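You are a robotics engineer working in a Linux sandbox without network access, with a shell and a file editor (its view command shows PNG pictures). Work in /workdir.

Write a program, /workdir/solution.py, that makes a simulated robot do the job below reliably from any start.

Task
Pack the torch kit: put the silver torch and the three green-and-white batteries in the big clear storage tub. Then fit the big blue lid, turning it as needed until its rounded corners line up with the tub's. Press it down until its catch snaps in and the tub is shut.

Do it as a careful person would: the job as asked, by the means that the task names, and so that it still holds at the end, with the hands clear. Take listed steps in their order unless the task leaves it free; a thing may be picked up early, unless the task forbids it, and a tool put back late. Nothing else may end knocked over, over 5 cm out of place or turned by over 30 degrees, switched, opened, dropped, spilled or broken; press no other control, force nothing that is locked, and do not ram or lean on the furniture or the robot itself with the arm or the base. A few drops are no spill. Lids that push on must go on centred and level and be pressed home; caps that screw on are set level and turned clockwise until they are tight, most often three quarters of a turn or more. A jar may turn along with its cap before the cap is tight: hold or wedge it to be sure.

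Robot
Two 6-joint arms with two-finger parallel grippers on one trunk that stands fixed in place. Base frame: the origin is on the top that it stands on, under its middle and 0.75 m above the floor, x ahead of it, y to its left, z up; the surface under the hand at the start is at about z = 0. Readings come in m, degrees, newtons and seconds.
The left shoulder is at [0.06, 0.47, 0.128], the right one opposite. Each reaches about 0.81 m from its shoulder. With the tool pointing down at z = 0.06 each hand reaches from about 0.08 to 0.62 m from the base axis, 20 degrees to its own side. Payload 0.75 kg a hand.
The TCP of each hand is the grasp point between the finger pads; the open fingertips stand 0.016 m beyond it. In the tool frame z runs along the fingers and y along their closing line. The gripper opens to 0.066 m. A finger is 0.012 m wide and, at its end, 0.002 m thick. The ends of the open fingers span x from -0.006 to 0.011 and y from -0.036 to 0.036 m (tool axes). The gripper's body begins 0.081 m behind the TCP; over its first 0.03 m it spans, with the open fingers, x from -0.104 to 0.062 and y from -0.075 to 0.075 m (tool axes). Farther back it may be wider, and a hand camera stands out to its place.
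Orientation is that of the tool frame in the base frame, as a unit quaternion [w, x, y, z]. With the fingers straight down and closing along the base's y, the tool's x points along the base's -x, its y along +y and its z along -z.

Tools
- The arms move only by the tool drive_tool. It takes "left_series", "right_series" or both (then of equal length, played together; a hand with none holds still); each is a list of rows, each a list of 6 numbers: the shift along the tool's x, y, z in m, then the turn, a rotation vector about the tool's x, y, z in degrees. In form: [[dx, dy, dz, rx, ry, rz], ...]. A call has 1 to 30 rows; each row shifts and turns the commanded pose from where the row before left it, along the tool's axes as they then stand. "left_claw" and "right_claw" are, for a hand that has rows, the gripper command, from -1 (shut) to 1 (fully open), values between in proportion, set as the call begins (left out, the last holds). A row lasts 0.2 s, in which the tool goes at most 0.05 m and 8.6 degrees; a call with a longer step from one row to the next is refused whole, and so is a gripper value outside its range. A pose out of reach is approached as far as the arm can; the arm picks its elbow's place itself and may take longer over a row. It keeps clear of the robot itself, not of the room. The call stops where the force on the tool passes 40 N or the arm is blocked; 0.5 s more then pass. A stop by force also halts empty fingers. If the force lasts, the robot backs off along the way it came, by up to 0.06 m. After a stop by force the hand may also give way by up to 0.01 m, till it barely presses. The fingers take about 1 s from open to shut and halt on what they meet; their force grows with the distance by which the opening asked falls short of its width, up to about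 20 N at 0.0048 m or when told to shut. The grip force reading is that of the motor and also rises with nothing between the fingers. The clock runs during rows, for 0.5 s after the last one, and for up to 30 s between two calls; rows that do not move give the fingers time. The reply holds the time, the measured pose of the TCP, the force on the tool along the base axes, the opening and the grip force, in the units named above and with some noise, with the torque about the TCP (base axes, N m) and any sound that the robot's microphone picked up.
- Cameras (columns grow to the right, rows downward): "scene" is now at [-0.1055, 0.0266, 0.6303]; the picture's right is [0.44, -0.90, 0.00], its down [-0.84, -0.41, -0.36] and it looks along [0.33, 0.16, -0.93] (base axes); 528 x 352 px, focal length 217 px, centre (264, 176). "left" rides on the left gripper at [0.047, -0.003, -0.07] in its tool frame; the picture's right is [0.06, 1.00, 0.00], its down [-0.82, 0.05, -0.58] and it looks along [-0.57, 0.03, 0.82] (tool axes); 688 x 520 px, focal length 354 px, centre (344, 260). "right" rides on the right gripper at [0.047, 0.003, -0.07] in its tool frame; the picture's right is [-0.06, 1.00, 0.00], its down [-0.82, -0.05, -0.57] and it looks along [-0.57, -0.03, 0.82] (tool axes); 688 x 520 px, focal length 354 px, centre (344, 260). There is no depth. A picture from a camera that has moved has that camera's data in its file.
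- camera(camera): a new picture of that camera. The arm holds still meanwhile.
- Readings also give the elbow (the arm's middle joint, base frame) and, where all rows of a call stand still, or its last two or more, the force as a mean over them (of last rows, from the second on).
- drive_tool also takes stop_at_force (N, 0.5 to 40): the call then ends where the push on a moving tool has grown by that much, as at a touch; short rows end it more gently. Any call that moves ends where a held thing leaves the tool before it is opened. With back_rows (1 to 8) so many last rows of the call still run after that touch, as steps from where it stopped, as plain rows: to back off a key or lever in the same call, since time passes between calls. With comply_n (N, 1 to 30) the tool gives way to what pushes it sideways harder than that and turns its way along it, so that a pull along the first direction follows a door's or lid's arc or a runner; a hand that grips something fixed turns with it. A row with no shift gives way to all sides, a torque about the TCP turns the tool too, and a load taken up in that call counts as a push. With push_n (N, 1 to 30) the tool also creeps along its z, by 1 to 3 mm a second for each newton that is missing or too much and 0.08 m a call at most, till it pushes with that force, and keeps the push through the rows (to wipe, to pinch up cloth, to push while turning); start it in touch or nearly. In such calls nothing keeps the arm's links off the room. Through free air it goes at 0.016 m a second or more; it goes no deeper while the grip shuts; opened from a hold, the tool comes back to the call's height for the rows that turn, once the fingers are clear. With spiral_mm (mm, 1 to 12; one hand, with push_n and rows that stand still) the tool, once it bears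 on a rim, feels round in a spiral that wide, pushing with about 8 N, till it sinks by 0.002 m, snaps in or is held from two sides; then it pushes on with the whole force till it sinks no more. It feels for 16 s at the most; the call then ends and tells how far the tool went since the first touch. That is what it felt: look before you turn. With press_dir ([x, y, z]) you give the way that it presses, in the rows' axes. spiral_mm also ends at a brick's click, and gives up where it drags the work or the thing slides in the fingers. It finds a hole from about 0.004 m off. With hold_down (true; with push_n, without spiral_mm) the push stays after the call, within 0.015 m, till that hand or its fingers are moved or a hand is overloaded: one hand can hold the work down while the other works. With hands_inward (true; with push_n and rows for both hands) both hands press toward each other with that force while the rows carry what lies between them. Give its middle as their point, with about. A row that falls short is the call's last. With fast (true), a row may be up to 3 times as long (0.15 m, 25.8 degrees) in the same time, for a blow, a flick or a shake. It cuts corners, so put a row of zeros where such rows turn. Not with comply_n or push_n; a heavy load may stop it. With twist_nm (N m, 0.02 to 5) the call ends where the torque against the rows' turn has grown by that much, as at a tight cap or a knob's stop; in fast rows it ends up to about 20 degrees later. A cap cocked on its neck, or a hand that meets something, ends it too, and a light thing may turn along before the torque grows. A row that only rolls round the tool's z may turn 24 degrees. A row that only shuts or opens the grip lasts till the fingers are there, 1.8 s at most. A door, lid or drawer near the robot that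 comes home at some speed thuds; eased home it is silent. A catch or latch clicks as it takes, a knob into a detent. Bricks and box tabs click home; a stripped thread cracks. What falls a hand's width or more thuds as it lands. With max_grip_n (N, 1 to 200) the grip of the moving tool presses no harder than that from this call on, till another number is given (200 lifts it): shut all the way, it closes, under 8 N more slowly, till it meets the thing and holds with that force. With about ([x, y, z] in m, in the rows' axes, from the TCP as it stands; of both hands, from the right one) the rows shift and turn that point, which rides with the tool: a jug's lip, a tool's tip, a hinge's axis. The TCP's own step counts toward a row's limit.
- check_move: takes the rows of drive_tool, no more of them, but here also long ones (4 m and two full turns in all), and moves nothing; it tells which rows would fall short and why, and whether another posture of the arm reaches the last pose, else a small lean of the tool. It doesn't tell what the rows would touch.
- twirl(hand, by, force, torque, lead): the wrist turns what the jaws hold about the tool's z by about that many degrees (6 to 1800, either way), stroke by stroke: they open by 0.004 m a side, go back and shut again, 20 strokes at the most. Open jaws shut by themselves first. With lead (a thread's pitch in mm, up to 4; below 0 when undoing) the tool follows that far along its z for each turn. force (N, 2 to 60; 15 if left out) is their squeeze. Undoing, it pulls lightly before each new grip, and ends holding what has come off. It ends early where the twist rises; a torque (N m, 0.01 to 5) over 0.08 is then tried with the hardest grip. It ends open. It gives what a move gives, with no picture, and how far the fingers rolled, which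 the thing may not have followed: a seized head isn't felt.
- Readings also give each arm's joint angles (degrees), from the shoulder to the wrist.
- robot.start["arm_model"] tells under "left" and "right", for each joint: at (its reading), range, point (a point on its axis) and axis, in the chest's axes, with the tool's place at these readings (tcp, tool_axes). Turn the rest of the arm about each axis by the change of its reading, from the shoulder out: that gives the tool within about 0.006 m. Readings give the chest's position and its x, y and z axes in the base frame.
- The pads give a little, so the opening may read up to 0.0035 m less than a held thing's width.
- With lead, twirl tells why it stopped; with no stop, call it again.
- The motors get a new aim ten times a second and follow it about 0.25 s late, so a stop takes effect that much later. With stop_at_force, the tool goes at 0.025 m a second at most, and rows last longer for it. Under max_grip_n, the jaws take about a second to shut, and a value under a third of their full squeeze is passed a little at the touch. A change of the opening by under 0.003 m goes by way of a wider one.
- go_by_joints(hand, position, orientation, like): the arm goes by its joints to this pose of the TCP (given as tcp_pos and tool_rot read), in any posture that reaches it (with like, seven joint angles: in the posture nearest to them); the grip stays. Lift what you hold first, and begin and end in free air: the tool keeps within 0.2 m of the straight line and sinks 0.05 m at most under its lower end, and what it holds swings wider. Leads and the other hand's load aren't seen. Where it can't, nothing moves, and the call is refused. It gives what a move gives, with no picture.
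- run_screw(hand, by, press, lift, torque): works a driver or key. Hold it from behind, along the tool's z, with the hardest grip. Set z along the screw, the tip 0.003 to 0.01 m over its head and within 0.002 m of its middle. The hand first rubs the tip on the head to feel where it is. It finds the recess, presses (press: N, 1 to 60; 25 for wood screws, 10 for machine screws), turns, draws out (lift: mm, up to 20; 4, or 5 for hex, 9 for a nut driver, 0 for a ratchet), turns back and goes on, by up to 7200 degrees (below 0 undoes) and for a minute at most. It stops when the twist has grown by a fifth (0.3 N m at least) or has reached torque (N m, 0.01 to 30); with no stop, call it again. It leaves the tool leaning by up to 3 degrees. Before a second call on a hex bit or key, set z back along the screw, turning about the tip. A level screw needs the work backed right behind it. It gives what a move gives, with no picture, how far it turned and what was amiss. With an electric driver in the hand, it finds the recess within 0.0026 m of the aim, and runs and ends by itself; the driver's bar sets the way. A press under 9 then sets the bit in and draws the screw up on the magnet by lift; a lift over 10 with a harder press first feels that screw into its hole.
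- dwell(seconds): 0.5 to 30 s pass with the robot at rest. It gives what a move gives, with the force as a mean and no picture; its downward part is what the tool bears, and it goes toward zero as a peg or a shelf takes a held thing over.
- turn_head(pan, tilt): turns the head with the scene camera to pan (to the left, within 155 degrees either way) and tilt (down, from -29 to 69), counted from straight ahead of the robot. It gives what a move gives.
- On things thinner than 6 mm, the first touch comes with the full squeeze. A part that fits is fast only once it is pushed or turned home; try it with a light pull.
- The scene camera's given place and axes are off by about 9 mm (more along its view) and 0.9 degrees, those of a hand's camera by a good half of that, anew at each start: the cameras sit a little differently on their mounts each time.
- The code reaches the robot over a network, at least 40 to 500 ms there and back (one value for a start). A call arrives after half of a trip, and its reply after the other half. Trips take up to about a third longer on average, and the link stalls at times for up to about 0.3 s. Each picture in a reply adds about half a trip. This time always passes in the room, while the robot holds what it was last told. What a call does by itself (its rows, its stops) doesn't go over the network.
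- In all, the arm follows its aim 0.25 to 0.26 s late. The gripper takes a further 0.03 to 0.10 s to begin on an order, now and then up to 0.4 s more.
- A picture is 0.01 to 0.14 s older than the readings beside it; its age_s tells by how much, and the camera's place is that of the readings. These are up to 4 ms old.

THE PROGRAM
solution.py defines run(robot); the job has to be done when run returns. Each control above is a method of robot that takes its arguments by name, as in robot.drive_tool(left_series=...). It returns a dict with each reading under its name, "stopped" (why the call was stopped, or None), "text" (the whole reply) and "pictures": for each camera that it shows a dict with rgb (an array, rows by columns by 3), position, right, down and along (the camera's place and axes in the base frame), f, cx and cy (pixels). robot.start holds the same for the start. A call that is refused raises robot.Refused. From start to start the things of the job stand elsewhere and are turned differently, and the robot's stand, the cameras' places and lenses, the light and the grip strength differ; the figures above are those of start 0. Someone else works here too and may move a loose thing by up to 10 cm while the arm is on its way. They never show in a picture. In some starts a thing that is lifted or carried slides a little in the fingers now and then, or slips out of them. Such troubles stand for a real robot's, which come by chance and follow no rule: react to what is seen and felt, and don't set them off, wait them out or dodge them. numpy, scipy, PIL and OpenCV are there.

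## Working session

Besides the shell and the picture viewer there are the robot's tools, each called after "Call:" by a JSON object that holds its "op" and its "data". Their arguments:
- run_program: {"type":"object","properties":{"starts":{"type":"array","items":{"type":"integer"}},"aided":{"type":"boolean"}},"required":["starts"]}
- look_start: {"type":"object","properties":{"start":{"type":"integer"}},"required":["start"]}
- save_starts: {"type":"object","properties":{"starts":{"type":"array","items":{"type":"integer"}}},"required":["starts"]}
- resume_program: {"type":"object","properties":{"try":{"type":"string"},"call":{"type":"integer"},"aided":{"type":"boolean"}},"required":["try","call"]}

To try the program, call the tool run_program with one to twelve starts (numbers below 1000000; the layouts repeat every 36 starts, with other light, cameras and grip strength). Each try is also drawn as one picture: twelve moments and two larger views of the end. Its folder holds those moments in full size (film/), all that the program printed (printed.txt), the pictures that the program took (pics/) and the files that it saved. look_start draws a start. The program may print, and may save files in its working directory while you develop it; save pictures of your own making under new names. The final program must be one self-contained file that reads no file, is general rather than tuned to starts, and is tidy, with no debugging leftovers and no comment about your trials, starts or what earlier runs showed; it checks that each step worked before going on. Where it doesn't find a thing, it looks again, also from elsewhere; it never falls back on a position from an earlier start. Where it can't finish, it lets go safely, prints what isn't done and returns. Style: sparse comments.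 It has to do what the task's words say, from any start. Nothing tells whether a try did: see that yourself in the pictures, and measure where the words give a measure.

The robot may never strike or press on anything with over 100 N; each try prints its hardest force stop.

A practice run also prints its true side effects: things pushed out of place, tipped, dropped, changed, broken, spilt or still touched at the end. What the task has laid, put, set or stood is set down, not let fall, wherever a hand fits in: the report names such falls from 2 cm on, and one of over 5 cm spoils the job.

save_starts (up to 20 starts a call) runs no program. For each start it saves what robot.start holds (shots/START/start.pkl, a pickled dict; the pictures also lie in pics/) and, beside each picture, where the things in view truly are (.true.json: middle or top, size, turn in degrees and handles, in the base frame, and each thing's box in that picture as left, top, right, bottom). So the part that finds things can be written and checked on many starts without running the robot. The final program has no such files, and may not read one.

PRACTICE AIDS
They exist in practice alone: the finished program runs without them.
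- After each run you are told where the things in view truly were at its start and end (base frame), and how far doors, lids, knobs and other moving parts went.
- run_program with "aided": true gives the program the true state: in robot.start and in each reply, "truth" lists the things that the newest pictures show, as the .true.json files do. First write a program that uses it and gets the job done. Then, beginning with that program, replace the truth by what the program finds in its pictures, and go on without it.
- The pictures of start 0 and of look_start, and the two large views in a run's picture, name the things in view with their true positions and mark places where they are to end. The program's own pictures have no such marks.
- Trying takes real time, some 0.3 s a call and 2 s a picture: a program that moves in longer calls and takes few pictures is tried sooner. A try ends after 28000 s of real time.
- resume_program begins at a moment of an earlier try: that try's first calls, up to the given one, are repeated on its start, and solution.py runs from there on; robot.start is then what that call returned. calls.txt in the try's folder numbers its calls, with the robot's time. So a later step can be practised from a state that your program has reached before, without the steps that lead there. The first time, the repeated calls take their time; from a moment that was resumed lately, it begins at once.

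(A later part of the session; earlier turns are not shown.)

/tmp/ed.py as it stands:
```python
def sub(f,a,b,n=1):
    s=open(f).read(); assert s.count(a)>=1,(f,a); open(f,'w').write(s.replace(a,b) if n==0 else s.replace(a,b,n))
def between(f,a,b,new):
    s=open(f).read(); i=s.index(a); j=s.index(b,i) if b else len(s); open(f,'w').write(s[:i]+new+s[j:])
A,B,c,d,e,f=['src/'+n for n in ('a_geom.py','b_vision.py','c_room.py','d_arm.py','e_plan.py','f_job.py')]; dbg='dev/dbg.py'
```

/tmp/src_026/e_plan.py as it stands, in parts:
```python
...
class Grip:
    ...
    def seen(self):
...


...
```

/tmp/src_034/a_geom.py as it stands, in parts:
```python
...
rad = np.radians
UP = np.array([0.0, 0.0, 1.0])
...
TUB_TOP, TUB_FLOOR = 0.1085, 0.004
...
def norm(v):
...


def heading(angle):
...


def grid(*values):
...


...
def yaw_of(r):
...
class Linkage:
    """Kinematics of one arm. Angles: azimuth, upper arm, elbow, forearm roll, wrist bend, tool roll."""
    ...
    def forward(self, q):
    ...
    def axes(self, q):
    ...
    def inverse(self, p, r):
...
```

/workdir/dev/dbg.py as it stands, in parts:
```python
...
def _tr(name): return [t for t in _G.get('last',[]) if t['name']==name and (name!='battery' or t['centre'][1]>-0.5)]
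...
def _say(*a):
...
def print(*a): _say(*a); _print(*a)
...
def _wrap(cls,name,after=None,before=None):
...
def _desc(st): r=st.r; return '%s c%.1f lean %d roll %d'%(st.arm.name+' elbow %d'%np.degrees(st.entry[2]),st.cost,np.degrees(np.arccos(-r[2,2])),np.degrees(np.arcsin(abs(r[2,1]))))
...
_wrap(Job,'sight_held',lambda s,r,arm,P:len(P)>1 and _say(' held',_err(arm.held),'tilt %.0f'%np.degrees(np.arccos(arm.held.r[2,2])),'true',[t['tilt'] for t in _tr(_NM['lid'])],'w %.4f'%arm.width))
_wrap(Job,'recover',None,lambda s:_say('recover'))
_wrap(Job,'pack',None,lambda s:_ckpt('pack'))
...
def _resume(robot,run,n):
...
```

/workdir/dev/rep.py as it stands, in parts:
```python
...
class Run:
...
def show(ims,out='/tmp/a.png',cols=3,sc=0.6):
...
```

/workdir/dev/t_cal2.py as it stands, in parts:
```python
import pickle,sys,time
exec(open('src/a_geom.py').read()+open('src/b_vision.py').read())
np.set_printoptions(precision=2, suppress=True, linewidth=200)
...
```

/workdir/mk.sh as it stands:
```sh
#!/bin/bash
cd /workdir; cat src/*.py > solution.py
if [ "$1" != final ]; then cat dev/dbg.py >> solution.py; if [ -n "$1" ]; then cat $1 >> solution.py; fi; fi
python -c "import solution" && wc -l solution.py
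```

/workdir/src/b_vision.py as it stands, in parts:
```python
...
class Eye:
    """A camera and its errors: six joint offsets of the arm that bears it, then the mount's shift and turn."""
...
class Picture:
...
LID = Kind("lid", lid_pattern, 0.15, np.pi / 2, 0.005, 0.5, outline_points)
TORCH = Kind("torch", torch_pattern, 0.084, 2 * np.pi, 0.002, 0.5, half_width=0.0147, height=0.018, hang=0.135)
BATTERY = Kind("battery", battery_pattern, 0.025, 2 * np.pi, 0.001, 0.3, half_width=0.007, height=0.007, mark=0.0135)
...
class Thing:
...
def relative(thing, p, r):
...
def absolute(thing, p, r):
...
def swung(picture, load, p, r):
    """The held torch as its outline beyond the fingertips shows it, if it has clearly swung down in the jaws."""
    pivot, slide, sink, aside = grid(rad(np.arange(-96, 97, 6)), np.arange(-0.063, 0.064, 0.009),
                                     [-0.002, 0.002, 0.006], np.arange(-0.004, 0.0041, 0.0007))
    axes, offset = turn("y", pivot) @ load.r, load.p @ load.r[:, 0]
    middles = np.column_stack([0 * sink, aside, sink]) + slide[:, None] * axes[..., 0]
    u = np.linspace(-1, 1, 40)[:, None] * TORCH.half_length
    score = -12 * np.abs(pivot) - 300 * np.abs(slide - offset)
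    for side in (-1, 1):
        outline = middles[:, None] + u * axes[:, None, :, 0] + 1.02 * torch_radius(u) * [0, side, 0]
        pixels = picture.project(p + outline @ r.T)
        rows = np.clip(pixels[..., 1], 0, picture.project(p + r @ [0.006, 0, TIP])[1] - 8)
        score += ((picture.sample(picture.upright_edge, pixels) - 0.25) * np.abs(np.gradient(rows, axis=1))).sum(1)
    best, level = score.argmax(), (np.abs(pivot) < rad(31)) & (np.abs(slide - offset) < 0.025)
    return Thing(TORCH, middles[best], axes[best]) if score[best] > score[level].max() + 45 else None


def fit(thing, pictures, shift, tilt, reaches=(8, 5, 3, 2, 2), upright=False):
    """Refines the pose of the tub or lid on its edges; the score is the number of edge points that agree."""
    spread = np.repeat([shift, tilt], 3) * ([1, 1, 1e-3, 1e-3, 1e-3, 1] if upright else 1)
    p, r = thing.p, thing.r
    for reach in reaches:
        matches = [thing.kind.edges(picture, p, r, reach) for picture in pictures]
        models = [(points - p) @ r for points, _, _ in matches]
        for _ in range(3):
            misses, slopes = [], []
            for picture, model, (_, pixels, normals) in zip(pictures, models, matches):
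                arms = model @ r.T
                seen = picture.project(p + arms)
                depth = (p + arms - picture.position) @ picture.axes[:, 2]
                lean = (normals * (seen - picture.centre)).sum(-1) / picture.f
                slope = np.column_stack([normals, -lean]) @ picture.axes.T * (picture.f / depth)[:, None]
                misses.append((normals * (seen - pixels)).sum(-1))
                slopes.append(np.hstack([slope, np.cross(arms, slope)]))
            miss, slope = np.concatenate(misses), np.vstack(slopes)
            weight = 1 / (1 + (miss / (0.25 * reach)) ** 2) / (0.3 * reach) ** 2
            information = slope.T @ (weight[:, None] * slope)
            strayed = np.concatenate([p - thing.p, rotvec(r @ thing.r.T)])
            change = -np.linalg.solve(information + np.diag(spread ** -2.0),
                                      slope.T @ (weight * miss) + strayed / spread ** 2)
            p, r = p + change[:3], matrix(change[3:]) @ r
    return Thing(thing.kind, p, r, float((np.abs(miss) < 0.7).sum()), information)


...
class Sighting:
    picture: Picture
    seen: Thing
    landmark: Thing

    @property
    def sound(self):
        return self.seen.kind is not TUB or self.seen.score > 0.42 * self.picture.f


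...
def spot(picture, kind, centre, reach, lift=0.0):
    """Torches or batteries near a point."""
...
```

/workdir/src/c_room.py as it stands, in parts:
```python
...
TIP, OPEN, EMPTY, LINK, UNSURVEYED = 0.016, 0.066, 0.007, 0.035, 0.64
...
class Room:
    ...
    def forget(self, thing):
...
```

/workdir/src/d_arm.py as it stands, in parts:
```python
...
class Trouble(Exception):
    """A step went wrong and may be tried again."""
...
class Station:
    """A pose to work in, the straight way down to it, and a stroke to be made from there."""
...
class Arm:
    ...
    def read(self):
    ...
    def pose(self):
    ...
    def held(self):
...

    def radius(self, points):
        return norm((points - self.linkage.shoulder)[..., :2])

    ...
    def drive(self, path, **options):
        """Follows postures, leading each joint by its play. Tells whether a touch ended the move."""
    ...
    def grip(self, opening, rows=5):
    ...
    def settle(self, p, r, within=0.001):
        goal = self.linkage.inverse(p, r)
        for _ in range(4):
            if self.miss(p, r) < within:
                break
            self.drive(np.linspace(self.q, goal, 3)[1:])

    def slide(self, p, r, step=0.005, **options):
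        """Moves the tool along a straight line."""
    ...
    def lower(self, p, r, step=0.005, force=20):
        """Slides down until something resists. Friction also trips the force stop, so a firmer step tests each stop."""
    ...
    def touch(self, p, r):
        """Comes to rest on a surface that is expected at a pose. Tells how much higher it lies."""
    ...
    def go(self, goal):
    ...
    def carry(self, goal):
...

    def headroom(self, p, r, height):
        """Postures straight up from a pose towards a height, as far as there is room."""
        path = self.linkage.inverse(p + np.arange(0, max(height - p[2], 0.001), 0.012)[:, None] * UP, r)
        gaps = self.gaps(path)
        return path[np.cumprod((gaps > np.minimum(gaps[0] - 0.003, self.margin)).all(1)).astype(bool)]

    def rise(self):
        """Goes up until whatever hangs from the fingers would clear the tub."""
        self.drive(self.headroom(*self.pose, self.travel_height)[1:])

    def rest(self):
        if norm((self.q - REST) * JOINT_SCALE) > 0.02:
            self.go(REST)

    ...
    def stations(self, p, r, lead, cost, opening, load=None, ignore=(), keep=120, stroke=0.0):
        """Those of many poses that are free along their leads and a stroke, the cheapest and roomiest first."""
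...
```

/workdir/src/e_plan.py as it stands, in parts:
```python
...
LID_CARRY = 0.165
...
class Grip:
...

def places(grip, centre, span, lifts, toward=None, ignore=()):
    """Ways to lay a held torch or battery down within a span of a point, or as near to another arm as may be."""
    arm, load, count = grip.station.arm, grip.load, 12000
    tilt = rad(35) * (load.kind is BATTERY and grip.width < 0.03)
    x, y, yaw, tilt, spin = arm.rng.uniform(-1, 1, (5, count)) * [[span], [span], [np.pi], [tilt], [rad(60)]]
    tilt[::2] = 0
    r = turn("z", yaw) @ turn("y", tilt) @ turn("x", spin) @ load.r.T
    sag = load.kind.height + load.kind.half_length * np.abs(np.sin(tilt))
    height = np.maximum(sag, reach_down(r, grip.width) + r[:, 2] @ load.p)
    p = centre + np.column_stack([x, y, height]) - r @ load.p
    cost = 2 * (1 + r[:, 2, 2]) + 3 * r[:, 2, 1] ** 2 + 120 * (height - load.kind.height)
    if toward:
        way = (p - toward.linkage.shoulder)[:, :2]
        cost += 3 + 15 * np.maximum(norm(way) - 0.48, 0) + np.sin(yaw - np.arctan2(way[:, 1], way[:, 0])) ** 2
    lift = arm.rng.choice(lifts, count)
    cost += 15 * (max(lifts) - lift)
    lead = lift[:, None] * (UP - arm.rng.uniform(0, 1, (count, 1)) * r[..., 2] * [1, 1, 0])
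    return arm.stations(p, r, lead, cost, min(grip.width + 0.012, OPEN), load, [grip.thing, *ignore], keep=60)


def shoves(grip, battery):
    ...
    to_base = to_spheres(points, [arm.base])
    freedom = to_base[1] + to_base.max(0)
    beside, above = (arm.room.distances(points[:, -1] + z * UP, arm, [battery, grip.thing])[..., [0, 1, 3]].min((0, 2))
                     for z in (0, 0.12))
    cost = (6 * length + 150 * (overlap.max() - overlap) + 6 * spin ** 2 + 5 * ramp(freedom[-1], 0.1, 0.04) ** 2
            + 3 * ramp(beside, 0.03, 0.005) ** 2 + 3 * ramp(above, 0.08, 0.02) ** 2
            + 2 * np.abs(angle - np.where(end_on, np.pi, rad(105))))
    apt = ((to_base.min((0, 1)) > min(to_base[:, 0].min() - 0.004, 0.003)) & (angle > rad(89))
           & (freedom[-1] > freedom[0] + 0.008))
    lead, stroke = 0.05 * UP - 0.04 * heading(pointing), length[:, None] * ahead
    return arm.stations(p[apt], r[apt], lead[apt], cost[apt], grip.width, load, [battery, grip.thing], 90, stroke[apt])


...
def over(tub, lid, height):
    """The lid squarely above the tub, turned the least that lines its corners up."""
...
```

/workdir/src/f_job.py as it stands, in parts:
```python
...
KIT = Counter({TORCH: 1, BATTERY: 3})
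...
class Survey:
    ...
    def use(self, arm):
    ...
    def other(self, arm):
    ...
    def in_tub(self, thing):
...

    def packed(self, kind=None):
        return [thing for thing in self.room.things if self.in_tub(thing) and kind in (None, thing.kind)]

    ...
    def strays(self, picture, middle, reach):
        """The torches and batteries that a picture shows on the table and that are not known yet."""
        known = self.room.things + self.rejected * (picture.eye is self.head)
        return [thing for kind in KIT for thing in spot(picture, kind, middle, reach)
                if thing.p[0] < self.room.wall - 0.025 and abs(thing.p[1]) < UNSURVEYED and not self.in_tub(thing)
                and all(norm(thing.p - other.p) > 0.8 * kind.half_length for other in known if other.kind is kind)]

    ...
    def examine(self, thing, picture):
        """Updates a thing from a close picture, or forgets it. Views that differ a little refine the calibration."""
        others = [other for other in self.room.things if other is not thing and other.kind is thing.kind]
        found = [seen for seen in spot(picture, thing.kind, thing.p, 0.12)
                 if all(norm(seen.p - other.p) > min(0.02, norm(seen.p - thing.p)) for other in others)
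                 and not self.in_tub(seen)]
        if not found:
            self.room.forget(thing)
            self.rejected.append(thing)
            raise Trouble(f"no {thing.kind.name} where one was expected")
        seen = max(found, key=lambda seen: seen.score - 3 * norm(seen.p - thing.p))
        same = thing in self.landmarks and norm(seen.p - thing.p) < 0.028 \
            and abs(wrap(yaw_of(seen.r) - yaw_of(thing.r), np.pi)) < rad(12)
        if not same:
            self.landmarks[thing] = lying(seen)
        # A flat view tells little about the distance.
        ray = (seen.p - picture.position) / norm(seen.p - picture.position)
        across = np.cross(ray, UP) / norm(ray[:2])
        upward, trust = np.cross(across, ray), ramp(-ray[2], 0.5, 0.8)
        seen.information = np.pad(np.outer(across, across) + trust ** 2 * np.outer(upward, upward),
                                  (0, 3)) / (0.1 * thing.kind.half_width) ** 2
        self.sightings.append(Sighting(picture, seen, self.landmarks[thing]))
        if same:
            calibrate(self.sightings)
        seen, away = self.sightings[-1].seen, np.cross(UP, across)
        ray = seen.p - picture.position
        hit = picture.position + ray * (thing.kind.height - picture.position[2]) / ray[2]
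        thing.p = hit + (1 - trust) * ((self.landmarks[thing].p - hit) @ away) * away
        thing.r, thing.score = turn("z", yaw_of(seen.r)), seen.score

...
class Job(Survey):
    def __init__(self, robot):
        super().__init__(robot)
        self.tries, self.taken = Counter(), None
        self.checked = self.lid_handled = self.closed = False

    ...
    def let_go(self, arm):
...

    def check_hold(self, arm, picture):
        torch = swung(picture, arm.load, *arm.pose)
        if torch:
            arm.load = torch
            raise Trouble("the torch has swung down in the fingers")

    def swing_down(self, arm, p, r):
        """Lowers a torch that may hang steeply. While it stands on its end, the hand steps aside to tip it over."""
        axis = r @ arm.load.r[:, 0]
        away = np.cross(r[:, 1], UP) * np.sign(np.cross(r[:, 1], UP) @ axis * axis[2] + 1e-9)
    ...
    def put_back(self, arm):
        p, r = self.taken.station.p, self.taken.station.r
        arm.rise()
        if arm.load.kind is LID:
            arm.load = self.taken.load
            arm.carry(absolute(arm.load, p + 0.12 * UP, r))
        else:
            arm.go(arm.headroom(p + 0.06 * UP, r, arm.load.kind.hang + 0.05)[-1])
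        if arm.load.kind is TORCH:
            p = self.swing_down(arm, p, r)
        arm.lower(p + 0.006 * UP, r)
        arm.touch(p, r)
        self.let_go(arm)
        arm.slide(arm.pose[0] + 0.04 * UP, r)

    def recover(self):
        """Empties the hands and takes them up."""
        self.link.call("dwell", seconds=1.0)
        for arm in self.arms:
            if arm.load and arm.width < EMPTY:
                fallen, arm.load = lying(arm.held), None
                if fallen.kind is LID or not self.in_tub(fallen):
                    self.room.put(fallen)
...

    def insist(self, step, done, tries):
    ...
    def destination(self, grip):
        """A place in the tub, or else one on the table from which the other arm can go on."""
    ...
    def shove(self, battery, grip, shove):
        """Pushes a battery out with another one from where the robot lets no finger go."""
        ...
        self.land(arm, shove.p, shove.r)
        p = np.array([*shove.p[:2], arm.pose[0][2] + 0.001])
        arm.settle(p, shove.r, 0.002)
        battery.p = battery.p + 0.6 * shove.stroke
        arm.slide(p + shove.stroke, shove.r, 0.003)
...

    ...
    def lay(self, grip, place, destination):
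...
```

```bash
cd /workdir; cat > /tmp/e.py <<'E'
exec(open('/tmp/ed.py').read())
sub(B,'''"""The held torch as its outline beyond the fingertips shows it, if it has clearly swung down in the jaws."""''',
 '''"""Whether a held torch has swung down in the jaws, by its outline: the sign of its low end along the tool's x."""''')
sub(B,'''    return Thing(TORCH, middles[best], axes[best]) if score[best] > score[level].max() + 45 else None
''','''    axis = r @ axes[best, :, 0]
    return np.sign(-axis[2] * axis[:2] @ r[:2, 0]) * (score[best] > score[level].max() + 45)
''')
sub(d,'''    def rise(self):
        """Goes up until whatever hangs from the fingers would clear the tub."""
        self.drive(self.headroom(*self.pose, self.travel_height)[1:])
''','''    def rise(self, least=0.0):
        """Goes up until whatever may come to hang from the fingers would clear the tub."""
        hang = self.load.kind.hang + self.load.kind.half_width if self.load else 0.03
        self.drive(self.headroom(*self.pose, max(TUB_TOP + 0.03 + hang, least))[1:])
''')
between(d,'''    @property
    def travel_height''','''    def radius(self''','')
between(f,'''    def check_hold(self''','''        for _ in range(4):
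            height = arm.lower''','''    def check_hold(self, arm, picture):
        self.low_side = swung(picture, arm.load, *arm.pose)
        if self.low_side:
            raise Trouble("the torch has swung down in the fingers")

    def swing_down(self, arm, p, r):
        """Lowers a torch that may hang steeply. While it stands on its end, the hand steps aside to tip it over."""
        away = heading(yaw_of(r) + np.pi * (self.low_side > 0))
''')
sub(f,'''        arm.rise()
        if arm.load.kind is LID:
            arm.load = self.taken.load
''','''        if arm.load.kind is LID:
            arm.rise(arm.pose[0][2] + LID_CARRY - arm.held.p[2])
            arm.load = self.taken.load
''')
sub(f,'''        else:
            arm.go(arm.headroom(''','''        else:
            arm.rise()
            arm.go(arm.headroom(''')
sub(f,"self.tries, self.taken = Counter(), None","self.tries, self.taken, self.low_side = Counter(), None, 0")
open(dbg,'a').write('')
sub(dbg,"_wrap(Job,'recover',","_sw=swung\ndef swung(pic,load,p,r):\n    s=_sw(pic,load,p,r); _say(' swung',s,'z %.0f'%(p[2]*1e3),[((np.array(t['centre'])-p)@r*1e3,t['tilt']) for t in _tr('torch')]); return s\n_wrap(Job,'recover',")
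E
python /tmp/e.py; ./mk.sh; cat > /tmp/t.py <<'E'
exec(open('dev/rep.py').read())
H=pickle.load(open('/tmp/held.pkl','rb'))
for o in H:
    S=Run(o['run']).S
    K=Linkage(S['arm_model'][o['h']],np.array(S['chest position'])); E=Eye(o['h'],S,K); E.error=o['err']; pic=Picture(E,o['data'])
    p,r=o['p'],o['r']; t=o['t']; ax=heading(rad(t['yaw']))
    a=np.cross(r[:,1],UP); a/=norm(a); a*=np.sign(a@ax); al=r.T@a
    load=Thing(TORCH,0.015*al,np.column_stack([al,np.cross(np.cross(al,[0,1,0]),al),np.cross(al,[0,1,0])]))
    s=swung(pic,load,p,r)
    if s: print(o['run'],o['n'],s,t['tilt'],(np.array(t['centre'])-p)[:2]@r[:2,0]*1e3)
import resource; print(resource.getrusage(0).ru_maxrss/1024)
E
python /tmp/t.py; python dev/ck.py 034_start5:147:159:450 034_start5:205:153:453; cat dev/x4.py
```

```text
2059 solution.py
027_start13 215 1.0 62 12.704190943053144
029_start34 108 1.0 75 16.32992200515342
029_start34 112 1.0 77 18.513580203418257
034_start35 74 1.0 76 10.418055749854156
034_start35 78 1.0 72 10.80283833716721
285.51953125
034_start5:147:159:450 yaw 51
  grip l c7.0 e123 l31 r24 0.036 99 34 4 55 71 99 12 26
034_start5:205:153:453 yaw 52
def RESUME(robot):
    job=_resume(robot,'028_start0',91); room=job.room; arm=job.arms[0]
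    th=min(room.things,key=lambda t:norm(t.p-[.156,.462,0])); arm.rise(0.17); arm.grip(0.032)
    rng=np.random.default_rng(0); N=6000; shown=0
    for centre,az in (((.178,.452),0),((.02,.372),-110),((.10,.375),-70)):
        r=attitude(rng.uniform(-np.pi,np.pi,N),rad(rng.uniform(-16,16,N)),rad(rng.uniform(-50,50,N)))
        p=np.column_stack([centre[0]+rng.uniform(-.008,.008,N),centre[1]+rng.uniform(-.008,.008,N),reach_down(r,0.021)-0.003])
        q=arm.linkage.inverse(p,r); e=arm.linkage.inverse(p-0.075*r[...,2],r); G=room.gaps(arm,q,0.032,None,[th],True); E=room.gaps(arm,e,0.032,None,[th],True)
        ok=np.flatnonzero((G[:,[0,1]].min(1)>0.01)&(E[:,[0,1,2]].min(1)>0.01)&(G[:,2]>-0.012)&(G[:,2]<0.004))
        out=[]
        for i in ok[:36]:
            rows=arm.rows(np.vstack([np.linspace(arm.q,e[i],6),q[i]])-arm.eye.error[:6])
            t=job.link.call('check_move',left_series=rows)['text']
            m=re.search(r"(\d+) \(row",t); sh=re.findall(r"(\d\.\d+) m",t)
            out.append((G[i,2]*1e3,(m[1]+':'+(sh[-1] if sh else '?')) if m else 'ok'))
            if m and shown<2: _say(t[:400]); shown+=1
        _say(centre,' '.join('%.0f=%s'%o for o in sorted(out)))
```

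```bash
cd /workdir; python dev/why.py 034_start5:147:159:450 | tail -11; python dev/why.py 034_start5:205:153:453 | tail -5
```

```text
shove
  1.7 at[99 21 5 76 97 99 2 53] lead[76 21 5 76 66 99 2 52] stroke[99 21 5 76 75 99 2 10] c3.6 p[175. 399.  19.] z[-31.  -1. -95.] roll 12 o14 s[22. 39.  0.]
  1.7 at[99 21 5 76 97 99 2 53] lead[76 21 5 76 66 99 2 52] stroke[99 21 5 76 82 99 2 23] c3.6 p[175. 399.  19.] z[-31.  -1. -95.] roll 12 o14 s[15. 28.  0.]
  1.7 at[99 21 5 76 97 99 2 53] lead[76 21 5 76 66 99 2 52] stroke[99 21 5 76 69 99 2 14] c3.2 p[175. 399.  19.] z[-31.  -1. -95.] roll 12 o14 s[28. 35.  0.]
  1.7 at[99 21 5 76 97 99 2 53] lead[76 21 5 76 66 99 2 52] stroke[99 21 5 76 77 99 2 25] c3.2 p[175. 399.  19.] z[-31.  -1. -95.] roll 12 o14 s[20. 25.  0.]
  1.7 at[99 21 5 76 97 99 2 53] lead[76 21 5 76 66 99 2 52] stroke[99 21 5 76 45 99 2 3] c4.2 p[175. 399.  19.] z[-31.  -1. -95.] roll 12 o14 s[52. 39.  0.]
  1.7 at[99 21 5 76 97 99 2 53] lead[76 21 5 76 66 99 2 52] stroke[99 21 5 76 61 99 2 21] c4.1 p[175. 399.  19.] z[-31.  -1. -95.] roll 12 o14 s[36. 27.  0.]
  1.7 at[99 21 5 76 97 99 2 53] lead[76 21 5 76 66 99 2 52] stroke[99 21 5 76 72 99 2 29] c4.0 p[175. 399.  19.] z[-31.  -1. -95.] roll 12 o14 s[26. 19.  0.]
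  1.7 at[70 30 15 61 62 99 2 55] lead[53 20 15 61 31 99 2 55] stroke[70 30 15 61 34 99 2 15] c3.2 p[177. 397.  19.] z[-48.  15. -86.] roll 12 o14 s[28. 35.  0.]
  1.7 at[70 30 15 61 62 99 2 55] lead[53 20 15 61 31 99 2 55] stroke[70 30 15 61 42 99 2 28] c3.2 p[177. 397.  19.] z[-48.  15. -86.] roll 12 o14 s[20. 25.  0.]
  1.7 at[70 30 15 61 62 99 2 55] lead[53 20 15 61 31 99 2 55] stroke[70 30 15 61 26 99 2 17] c4.1 p[177. 397.  19.] z[-48.  15. -86.] roll 12 o14 s[36. 27.  0.]
  -2.9 at[99 15 0 76 99 99 -2 51] lead[73 15 0 76 70 99 -3 48] stroke[99 15 -1 76 87 99 -2 20] c4.5 p[170. 402.  19.] z[-31.  -1. -95.] roll 12 o14 s[15. 28.  0.]
  -2.9 at[99 15 0 76 99 99 -2 51] lead[73 15 0 76 70 99 -3 48] stroke[99 15 -1 76 81 99 -2 7] c4.5 p[170. 402.  19.] z[-31.  -1. -95.] roll 12 o14 s[21. 40.  0.]
  -2.9 at[94 31 12 61 99 99 -2 83] lead[76 20 12 61 81 81 -3 83] stroke[20 31 9 61 83 99 -2 31] c4.6 p[170. 397.  19.] z[-26.  43. -86.] roll -12 o14 s[30. 58.  0.]
  -2.9 at[94 31 12 61 99 99 -2 83] lead[76 20 12 61 81 81 -3 83] stroke[43 31 9 61 92 99 -2 48] c4.5 p[170. 397.  19.] z[-26.  43. -86.] roll -12 o14 s[21. 40.  0.]
  -2.9 at[94 31 12 61 99 99 -2 83] lead[76 20 12 61 81 81 -3 83] stroke[58 31 9 61 98 99 -2 59] c4.5 p[170. 397.  19.] z[-26.  43. -86.] roll -12 o14 s[15. 28.  0.]
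```

```bash
cd /workdir; cat > /tmp/e.py <<'E'
exec(open('/tmp/ed.py').read())
sub(e,'''           & (freedom[-1] > freedom[0] + 0.008))''','''           & (freedom[-1] > freedom[0] + 0.008) & (end_on | (overlap > 0.006)))''')
sub(e,'''    return arm.stations(p[apt], r[apt], lead[apt], cost[apt], grip.width, load, [battery, grip.thing], 90, stroke[apt])''',
'''    stub = replace(load, kind=replace(BATTERY, half_length=0.019))  # Its tip may come right up to the base.
    return arm.stations(p[apt], r[apt], lead[apt], cost[apt], grip.width, stub, [battery, grip.thing], 90, stroke[apt])''')
sub(f,'''        p = np.array([*shove.p[:2], arm.pose[0][2] + 0.001])
        arm.settle(p, shove.r, 0.002)
''','''        p = np.array([*shove.p[:2], arm.pose[0][2] + 0.001])
        arm.settle(p, shove.r, 0.002)
''')
E
python /tmp/e.py; python dev/ck.py 034_start5:147:159:450 034_start5:205:153:453 034_start5:87:159:450 034_start35:139:157:421 034_start1:54:47:389 033_start0:54:156:462
cat > dev/x5.py <<'E'
def RESUME(robot):
    job=_resume(robot,'034_start35',72); room=job.room; arm=job.arms[0]
    th=[t for t in room.things if t.kind is TORCH][0]; th.p=np.array([.284,.216,.018])
    D=_pk.load(open('/workdir/runs/034_start35/dbg.pkl','rb')); c=[p for p in D['plays'] if p['n']==70][0]
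    p,r=arm.linkage.forward(c['after']+arm.eye.error[:6]); del D
    arm.load=relative(replace(th,p=p+0.015*th.r[:,0]-0.002*UP),p,r); room.forget(th)
    job.taken=Grip(Station(arm,p,r,-0.075*r[:,2],np.zeros(3),0),th,arm.load,0.0294,0.054)
    def first():
        place=job.destination(job.taken); _say(_desc(place),place.lead); job.lay(job.taken,place,job.destination)
    steps=iter([first]+[job.pack]*5)
    job.insist(lambda:next(steps)(),lambda:bool(job.packed(TORCH)),4)
    job.use(None)
E
./mk.sh dev/x5.py
```

```text
034_start5:147:159:450 yaw 51
  shove l c0.6 e119 l21 r 0 l c5.9 e125 l24 r12 skew 90 [173. 395.  19.] [28. 35.  0.] 38 24 13 71 93 85 1 48 4s
  grip l c7.0 e123 l31 r24 0.036 99 34 4 55 71 99 12 26
034_start5:205:153:453 yaw 52
034_start5:87:159:450 yaw 53
  shove l c0.6 e119 l21 r 0 l c5.6 e125 l24 r12 skew 90 [175. 395.  19.] [27. 36.  0.] 42 24 15 71 91 86 2 36 4s
  grip l c7.4 e123 l31 r24 0.036 99 34 3 55 70 99 11 26
034_start35:139:157:421 yaw 37
  shove l c0.3 e93 l27 r 0 l c2.2 e120 l27 r 0 skew 90 [156. 365.  17.] [36. 27.  0.] 99 38 20 56 74 99 8 24 12s
  grip l c8.3 e118 l35 r 8 0.036 80 28 5 50 49 99 18 28
034_start1:54:47:389 yaw 5
  shove l c2.2 e110 l14 r 0 l c11.2 e125 l27 r24 skew 90 [ 12. 344.  21.] [45. -7.  0.] 99 29 9 59 99 86 4 96 3s
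033_start0:54:156:462 yaw 133
  shove l c1.0 e131 l27 r 0 l c8.6 e121 l30 r12 skew 19 [186. 410.  19.] [26. 86.  0.] 99 38 11 55 58 99 4 1 9s
  grip l c11.2 e117 l42 r 8 0.036 59 25 2 37 83 99 14 6
2072 solution.py
```

Call:
{"op": "resume_program", "data": {"try": "034_start35", "call": 72, "aided": true}}

```text
start 35: the program ran to its end; ended at 297 s after 50 calls; force stops 1, the hardest at 40 N; side effects: none; picture: runs/035_start35/film.png
truly, at the start (base frame, m): torch middle [0.279, 0.219, 0.022], turned 23.0 degrees; clear storage tub middle [0.203, 0.02, 0.054], turned -90.0 degrees; battery middle [0.125, 0.225, 0.007], turned 78.0 degrees; battery middle [0.154, 0.421, 0.007], turned 37.0 degrees; battery middle [0.081, 0.384, 0.007], turned -94.0 degrees; surface spray bottle trigger middle [0.244, 0.57, 0.18], turned to -0.0 degrees (shut 0.0, open 20.0); surface spray bottle middle [0.275, 0.57, 0.112], turned 0.0 degrees; gift box lid middle [0.21, 0.77, 0.087], turned -84.0 degrees; blue tub lid middle [0.203, -0.27, 0.007], turned -90.0 degrees; gift box middle [0.21, 0.77, 0.039], turned -84.0 degrees; eraser middle [0.253, 0.4, 0.006], turned -90.0 degrees
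truly, at the end (base frame, m): torch middle [0.258, 0.194, 0.082], turned 157.0 degrees; clear storage tub middle [0.203, 0.02, 0.054], turned -90.0 degrees; battery middle [0.125, 0.225, 0.007], turned 78.0 degrees; battery middle [0.154, 0.421, 0.007], turned 37.0 degrees; battery middle [0.081, 0.384, 0.007], turned -94.0 degrees; surface spray bottle trigger middle [0.244, 0.57, 0.18], turned to -0.0 degrees (shut 0.0, open 20.0); surface spray bottle middle [0.275, 0.57, 0.112], turned 0.0 degrees; eraser middle [0.253, 0.4, 0.006], turned -90.0 degrees; battery middle [0.295, -0.588, 0.011], turned -90.0 degrees; pink battery box lid middle [0.32, -0.609, 0.028], turned to -0.0 degrees (shut 0.0, open 110.0); pink battery box middle [0.32, -0.609, 0.011], turned -90.0 degrees; battery middle [0.346, -0.598, 0.011], turned -89.0 degrees; blue tub lid middle [0.203, -0.27, 0.007], turned -90.0 degrees; battery middle [0.319, -0.635, 0.011], turned -93.0 degrees; gift box lid middle [0.21, 0.77, 0.087], turned -84.0 degrees; gift box middle [0.21, 0.77, 0.039], turned -84.0 degrees
truly, parts that move: surface spray bottle trigger turns from 0 (shut) to 20 (open) degrees: -0 at the start, -0 to -0 on the way, -0 at the end; pink battery box lid turns from 0 (shut) to 110 (open) degrees: -0 at the start, -0 to -0 on the way, -0 at the end
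Setback: something is in the way
Setback: no way to move the torch
Setback: no torch where one was expected
Setback: stopped in row 24 (left hand): the force on the tool passed its limit at 40 N (the readings are from after the stop); the commanded pose is now the measured one
```

```bash
cd /workdir; cat runs/035_start35/log.txt | cut -c1-250; python dev/pl.py 035_start35:70-125
```

```text
[ 185 #72] left elbow 63 c0.5 lean 17 roll 8 [-0.   0.1  0.3]
[ 188 #74]  swung 0.0 z 295 [(array([ 2.6,  1. , 75.6]), 90)]
[ 200 #79]  swung -0.0 z 301 [(array([11.2, -2.4, 77.1]), 104)]
[ 213 #83] Setback: something is in the way
[ 213 #83] recover
[ 275 #114]  see l torch at [382.  77.  18.] err [ 123.9 -117.3  -60. ] yaw -60.8 sc 0.60 el 60
[ 275 #114] Setback: no way to move the torch
[ 275 #114] recover
[ 282 #118] Setback: no torch where one was expected
[ 282 #118] recover
[ 291 #121] STOP stopped in row 24 (left hand): the force on the tool passed its limit at 40 N (the readings are from after the stop); the commanded pose is now the measured one
[ 291 #121] drive trouble stopped in row 24 (left hand): the force on the tool passed its limit at 40 N (the readings are from after the stop); the commanded pose is now the measured one aim [-59.8  11.3  98.6  -3.4 109.1   5.9] read [-57.6   8.7  90
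[ 291 #121] Setback: stopped in row 24 (left hand): the force on the tool passed its limit at 40 N (the readings are from after the stop); the commanded pose is now the measured one
[ 296 #122] end rss 304 MB cpu 6 s
035_start35
73 r5  aim [281. 223. 292.] to [281. 224. 295.] dq [-0.1 -0.4 -0.2  0.3  0.1 -0.1] F [ -4.   5. -13.] w28.2 ko 277/278 
75 r30  aim [211.  75. 299.] to [211.  78. 302.] dq [ 0.  -0.1 -0.4  0.4  1.   0.4] F [ -5.  15. -11.] w28.2 ko 365/365 
76 r7  aim [197.  60. 301.] to [199.  58. 301.] dq [-0.1  0.5 -0.6  0.3  0.  -0.1] F [ -4.  16. -14.] w28.2 ko 372/373 
80 r30 20 aim [210.  33. 159.] to [211.  28. 163.] dq [-0.3  0.4 -1.3  0.3  0.3 -0.3] F [ 1. -4.  8.] w27.8 ko 312/318 
81 r11 20 aim [214.  24. 106.] to [213.  23. 163.] dq [-0.3 -4.6 -4.2  0.3  5.9 -0.5] F [-1.  4. -3.] w28.0 ko 301/319 row 5 (left hand): 
82 r8 26 aim [215.  23. 162.] to [214.  24. 164.] dq [-0.  -0.7  0.7 -0.1 -0.4 -0.2] F [-5. 13. -4.] w28.0 ko 323/322 
83 r2  aim [214.  24. 164.] to [214.  24. 164.] dq [-0.   0.1 -0.3  0.1  0.4 -0. ] F [-1.  4. -1.] w28.0 ko 322/322 
85 r10  aim [214.  25. 290.] to [213.  26. 283.] dq [-0.   0.1  1.2  0.  -0.4 -0.2] F [ -7.  17. -13.] w28.0 ko 392/388 
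86 r30  aim [151. 228. 319.] to [156. 221. 313.] dq [-0.4  2.2 -0.8  0.4  0.  -0.6] F [  9. -10.   8.] w28.0 ko 263/262 
87 r27  aim [270. 211. 176.] to [271. 209. 175.] dq [-0.1  0.6 -0.4 -0.2 -0.  -0. ] F [2. 0. 5.] w28.0 ko 218/219 
88 r30 14 aim [272. 212.  27.] to [270. 207. 158.] dq [ -0.6 -11.6 -13.8   3.6  24.   -8.7] F [ 1.  0. -3.] w28.2 ko 141/207 row 6 (left hand): 
89 r4 26 aim [268. 208. 151.] to [269. 207. 158.] dq [ 0.1 -0.2 -1.  -0.2  1.3 -0.1] F [ 7. -4. 16.] w28.2 ko 203/207 
90 r2  aim [269. 207. 158.] to [268. 208. 158.] dq [ 0.  -0.   0.   0.1  0.4 -0.2] F [-5.  4. -2.] w28.0 ko 207/207 
91 r9  aim [225. 198. 162.] to [228. 198. 158.] dq [ 0.4  1.6 -1.2  0.5  1.4  0. ] F [10. -7. 10.] w27.9 ko 192/194 
92 r27 14 aim [225. 197.  26.] to [228. 195. 157.] dq [  0.3 -12.8 -13.3   4.5  23.9 -10. ] F [-4.  4. -6.] w28.4 ko 126/193 row 3 (left hand): 
93 r4 26 aim [227. 195. 154.] to [226. 196. 157.] dq [ 0.1 -0.6 -0.  -0.1  0.1 -0.2] F [-6.  7. -2.] w28.1 ko 193/194 
94 r2  aim [226. 196. 157.] to [226. 196. 157.] dq [ 0.   0.  -0.  -0.   0.2  0.1] F [-2.  2. -2.] w28.1 ko 194/193 
95 r10  aim [274. 212. 156.] to [270. 212. 156.] dq [-0.4 -0.3  0.4  0.   0.3 -0.6] F [-11.   8.  -1.] w28.1 ko 205/204 
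96 r26 14 aim [271. 212.  27.] to [270. 214. 155.] dq [ -0.1 -12.  -12.8   4.3  24.2  -9. ] F [-8.  7. -6.] w28.1 ko 141/203 row 2 (left hand): 
97 r4 26 aim [270. 215. 149.] to [270. 215. 155.] dq [-0.1  0.3 -1.5  0.3  2.  -0.5] F [ 5. -3. 16.] w28.0 ko 197/203 
98 r2  aim [270. 215. 155.] to [269. 215. 155.] dq [-0.  -0.  -0.   0.   0.3  0.1] F [-8.  7. -4.] w28.0 ko 203/203 
99 r10  aim [225. 198. 159.] to [229. 197. 156.] dq [ 0.5  1.9 -1.5  0.1  1.7  0.5] F [10. -6.  9.] w28.1 ko 190/194 
100 r26 14 aim [226. 197.  26.] to [226. 197. 155.] dq [  0.3 -12.5 -13.3   4.4  24.6  -9.5] F [-6.  8. -6.] w28.2 ko 126/192 row 3 (left hand): 
101 r4 26 aim [225. 198. 148.] to [225. 197. 155.] dq [ 0.   0.  -1.3 -0.   1.6 -0.3] F [ 2.  2. 17.] w28.2 ko 187/192 
102 r2  aim [225. 197. 155.] to [224. 197. 155.] dq [-0.3  0.4 -0.5  0.3  0.7 -0.1] F [-7.  8. -4.] w28.1 ko 192/194 
103 r10  aim [273. 210. 154.] to [270. 208. 154.] dq [-0.7  0.6 -0.7  0.2  1.  -0.8] F [-12.   9.  -1.] w28.2 ko 204/206 
104 r26 20 aim [271. 212.  27.] to [271. 208. 153.] dq [ -0.5 -10.9 -13.6   3.9  23.8  -8.7] F [-9.  5. -6.] w28.5 ko 141/206 row 4 (left hand): 
105 r4 26 aim [269. 208. 147.] to [272. 207. 153.] dq [ 0.3  0.3 -1.5 -0.2  1.4 -0.3] F [ 5. -4. 18.] w28.5 ko 200/206 
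106 r2  aim [272. 207. 153.] to [272. 207. 153.] dq [ 0.   0.2 -0.2 -0.   0.2 -0. ] F [-10.   7.  -1.] w28.5 ko 206/207 
107 r30 13 aim [272. 210.  94.] to [273. 207. 153.] dq [-0.2 -3.5 -7.9  1.2 11.2 -4. ] F [-3.  3. -2.] w28.5 ko 170/207 row 4 (left hand): 
108 r4 26 aim [271. 208. 147.] to [272. 207. 153.] dq [ 0.3  0.2 -1.4 -0.3  1.6 -0.8] F [ 6. -6. 19.] w28.7 ko 201/206 
109 r2  aim [272. 207. 153.] to [272. 207. 153.] dq [-0.1  0.2 -0.2  0.1  0.3 -0.1] F [-10.   7.  -4.] w28.8 ko 206/207 
110 r4  aim [272. 207. 153.] to [273. 207. 153.] dq [-0.   0.4 -0.5  0.2  0.6 -0.1] F [-3.  2. -2.] w40.8 ko 206/208 
111 r9  aim [270. 208. 208.] to [272. 207. 197.] dq [ 0.1  2.1 -0.1  0.   0.5  0.1] F [-0.  0. -9.] w40.8 ko 229/225 
112 r1  aim [270. 208. 208.] to [272. 207. 198.] dq [ 0.2  2.1 -0.3 -0.   0.7  0.2] F [-2.  2. -2.] w65.4 ko 218/215 
113 r7  aim [288. 224. 249.] to [291. 223. 236.] dq [ 0.4  2.   0.2 -0.1  0.1 -0.2] F [ 0.  0. -9.] w65.4 ko 241/237 
116 r1  aim [288. 224. 249.] to [292. 222. 238.] dq [ 0.4  2.  -0.2 -0.3  0.2 -0.2] F [ 1. -1. -6.] w65.4 ko 241/238 
117 r10  aim [330. 140. 288.] to [331. 141. 283.] dq [ 0.1  0.7 -0.1  0.2  0.5 -0.4] F [-8. 11. -7.] w65.4 ko 290/289 
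120 r1  aim [330. 140. 288.] to [332. 140. 283.] dq [ 0.   0.8 -0.5  0.2  0.7 -0.4] F [-6.  9. -5.] w65.4 ko 290/291 
121 r30  aim [161. 275. 167.] to [213. 225. 191.] dq [  2.2  -2.6  -8.5   2.7 -11.1  42.7] F [-2.  3.  1.] w65.3 ko 123/182 row 24 (left hand):
122 r24  aim [183. 471. 302.] to [187. 469. 299.] dq [ 0.6  0.6  0.4 -0.9 -0.9  1. ] F [ 7. -2.  8.] w65.8 ko 176/175 
```

View /workdir/runs/035_start35/film.png

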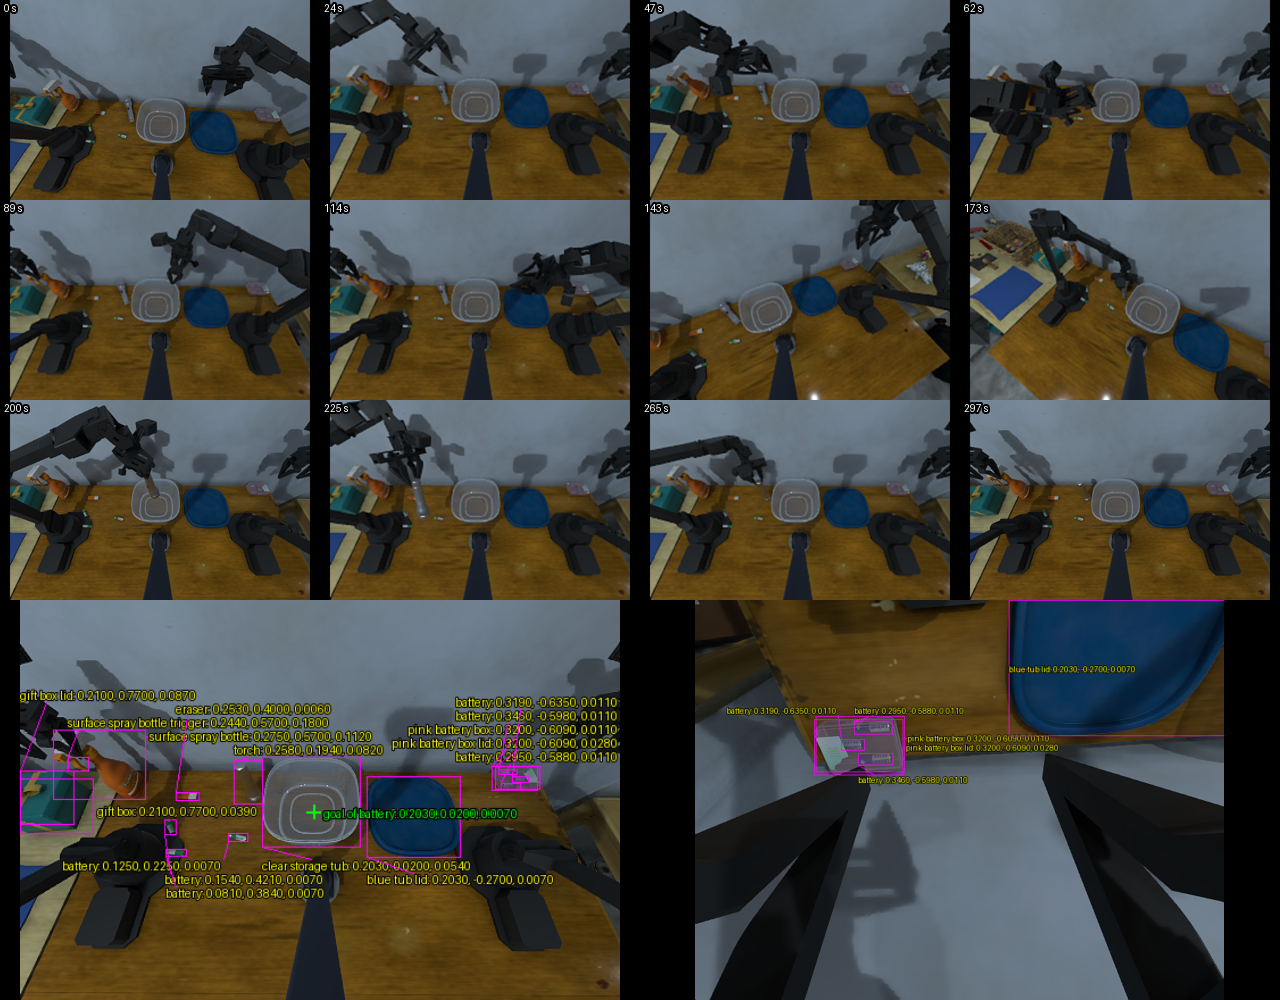

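```bash
cd /workdir; cat > /tmp/e.py <<'E'
exec(open('/tmp/ed.py').read())
sub(B,"grid(rad(np.arange(-96, 97, 6)), np.arange(-0.063, 0.064, 0.009),","grid(rad(np.arange(-126, 127, 7)), np.arange(-0.081, 0.082, 0.009),")
sub(e,'''def places(grip, centre, span, lifts, toward=None, ignore=()):
    """Ways to lay a held torch or battery down within a span of a point, or as near to another arm as may be."""''',
'''def places(grip, centre, span, lifts, toward=None, ignore=(), run=0.0):
    """Ways to lay a held torch or battery down within a span of a point, or as near to another arm as may be.

    With a run, the hand comes in from that far along its own x."""''')
sub(e,'''r[..., 2] * [1, 1, 0])
    return arm.stations(p, r, lead, cost, min(''','''r[..., 2] * [1, 1, 0]) + run * heading(yaw_of(r))
    return arm.stations(p, r, lead, cost, min(''')
between(f,'''    def swing_down(self''','''    def recover(self):''','''    def swing_down(self, arm):
        """Sets the low end of a hanging torch on the table and swings the hand round it. Gives the pose to end in."""
        taken, axis = self.taken, self.taken.load.r[:, 0]
        side = self.low_side or np.sign(axis[0])
        slid = replace(taken, load=replace(taken.load, p=0.06 * side * np.sign(axis[0]) * axis))
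        for span in (0.04, 0.12):
            for place in places(slid, taken.thing.p * [1, 1, 0], span, [0.17], run=0.12 * side)[:1]:
                arm.go(place.entry)
                run = place.lead * [1, 1, 0]
                height = 0.07 + arm.lower(place.p + run + 0.07 * UP, place.r, force=14)
                for along, up in ((0.55, 0.96), (0.23, 0.85), (0.0, 0.68)):
                    arm.slide(place.p + along * run + up * height * UP, place.r, 0.004)
                return place.p, place.r
        return None

    def put_back(self, arm):
        p, r, kind = self.taken.station.p, self.taken.station.r, arm.load.kind
        if kind is LID:
            arm.rise(arm.pose[0][2] + LID_CARRY - arm.held.p[2])
            arm.load = self.taken.load
            arm.carry(absolute(arm.load, p + 0.12 * UP, r))
        else:
            arm.rise()
            end = kind is TORCH and self.swing_down(arm)
            if end:
                p, r = end
            else:
                arm.go(arm.linkage.inverse(p + 0.06 * UP, r))
        arm.lower(p + 0.006 * UP, r)
        if arm.touch(p, r) > 0.05 and self.tries["put back"] < 3:
            self.tries["put back"] += 1
            raise Trouble(f"the {kind.name} has not come down")
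        self.let_go(arm)
        arm.slide(arm.pose[0] + 0.04 * UP, r)

''')
between(d,'''    def headroom(self''','''    def rest(self):''','''    def rise(self, least=0.0):
        """Goes straight up, as far as there is room, until whatever may hang from the fingers would clear the tub."""
        p, r = self.pose
        height = max(TUB_TOP + 0.03 + (self.load.kind.hang + self.load.kind.half_width if self.load else 0.03), least)
        path = self.linkage.inverse(p + np.arange(0, max(height - p[2], 0.001), 0.012)[:, None] * UP, r)
        gaps = self.gaps(path)
        free = np.cumprod((gaps > np.minimum(gaps[0] - 0.003, self.margin)).all(1)).astype(bool)
        self.drive(path[free][1:])

''')
sub(f,'''    def packed(self, kind=None):''','''    def on_table(self, thing):
        return thing.p[0] < self.room.wall - 0.025 and abs(thing.p[1]) < UNSURVEYED and not self.in_tub(thing)

    def packed(self, kind=None):''')
sub(f,'''        return [thing for kind in KIT for thing in spot(picture, kind, middle, reach)
                if thing.p[0] < self.room.wall - 0.025 and abs(thing.p[1]) < UNSURVEYED and not self.in_tub(thing)
''','''        return [thing for kind in KIT for thing in spot(picture, kind, middle, reach) if self.on_table(thing)
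''')
sub(f,'''        found = [seen for seen in spot(picture, thing.kind, thing.p, 0.12)
                 if all(norm(seen.p - other.p) > min(0.02, norm(seen.p - thing.p)) for other in others)
                 and not self.in_tub(seen)]
''','''        found = [seen for seen in spot(picture, thing.kind, thing.p, 0.12) if self.on_table(seen)
                 and all(norm(seen.p - other.p) > min(0.02, norm(seen.p - thing.p)) for other in others)]
''')
E
python /tmp/e.py; python dev/held.py; cat > /tmp/t.py <<'E'
exec(open('dev/rep.py').read().replace("    exec(","    exec("))
src=open('src/b_vision.py').read(); i=src.index('def swung'); j=src.index('def fit(')
exec(src[i:j].replace("    return np.sign","    return score[best]-score[level].max(),np.degrees(pivot[best]),slide[best],np.sign"))
H=pickle.load(open('/tmp/held.pkl','rb')); ims=[]
for o in H:
    S=Run(o['run']).S
    K=Linkage(S['arm_model'][o['h']],np.array(S['chest position'])); E=Eye(o['h'],S,K); E.error=o['err']; pic=Picture(E,o['data'])
    p,r=o['p'],o['r']; t=o['t']; ax=heading(rad(t['yaw']))
    for sg in ((1,-1) if o['run'][:3]=='035' else (1,)):
        a=np.cross(r[:,1],UP); a/=norm(a); a*=np.sign(a@ax)*sg; al=r.T@a
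        load=Thing(TORCH,0.015*al,np.column_stack([al,np.cross(np.cross(al,[0,1,0]),al),np.cross(al,[0,1,0])]))
        s=swung(pic,load,p,r)
        if s[0]>5 or t['tilt']>50: print(o['run'],o['n'],np.array(s)*[1,1,1e3,1],t['tilt'],(np.array(t['centre'])-p)@r*1e3,al[0].round())
    if t['tilt']>50: ims.append(o['data']['rgb'])
show(ims,cols=4,sc=0.5)
E
python /tmp/t.py
```

```text
51
027_start13 215 [158.2 -56.    9.    1. ] 62 [15.  -1.6  9.4] -1.0
027_start4 177 [ 7.4  0.  63.   0. ] 6 [18.2 -5.3 -5.4] 1.0
028_start13 79 [28.1 -7.  81.   0. ] 15 [73.  -1.6 -1.1] 1.0
029_start17 74 [ 15.5 -56.    9.    0. ] 22 [12.5  0.7 16.5] 1.0
029_start19 75 [ 11.4 -49.   18.    0. ] 44 [16.8  1.1  2.3] 1.0
029_start34 108 [ 91.3 -70.   72.    1. ] 75 [23.4 -9.2 25.7] 1.0
029_start34 112 [112.5 -70.   45.    1. ] 77 [26.2 -8.3 25.8] 1.0
033_start15 73 [  9.5   0.  -36.    0. ] 2 [-21.9  -0.8   3.2] -1.0
034_start15 71 [ 19.1 -42.    9.    0. ] 4 [16.1 -5.4 -1.2] 1.0
034_start18 75 [ 13.4 -21.  -27.    0. ] 39 [-6.7 -6.9  2.8] -1.0
034_start35 74 [117.6  98.  -45.    1. ] 76 [27.5 -3.5 69.8] 1.0
034_start35 78 [116.5  98.  -36.    1. ] 72 [27.6 -3.8 69.8] 1.0
034_start35 82 [ 48.8 -70.   18.    1. ] 41 [58.8 -4.7 25.1] 1.0
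035_start35 74 [ 59.5 -84.  -27.    1. ] 90 [ 2.6  1.  75.6] -1.0
035_start35 74 [ 31.1 -98.   63.   -0. ] 90 [ 2.6  1.  75.6] 1.0
035_start35 77 [88.1 84.  81.  -1. ] 104 [10.9 -2.7 76.9] -1.0
035_start35 77 [112.5 -98.   81.   -1. ] 104 [10.9 -2.7 76.9] 1.0
```

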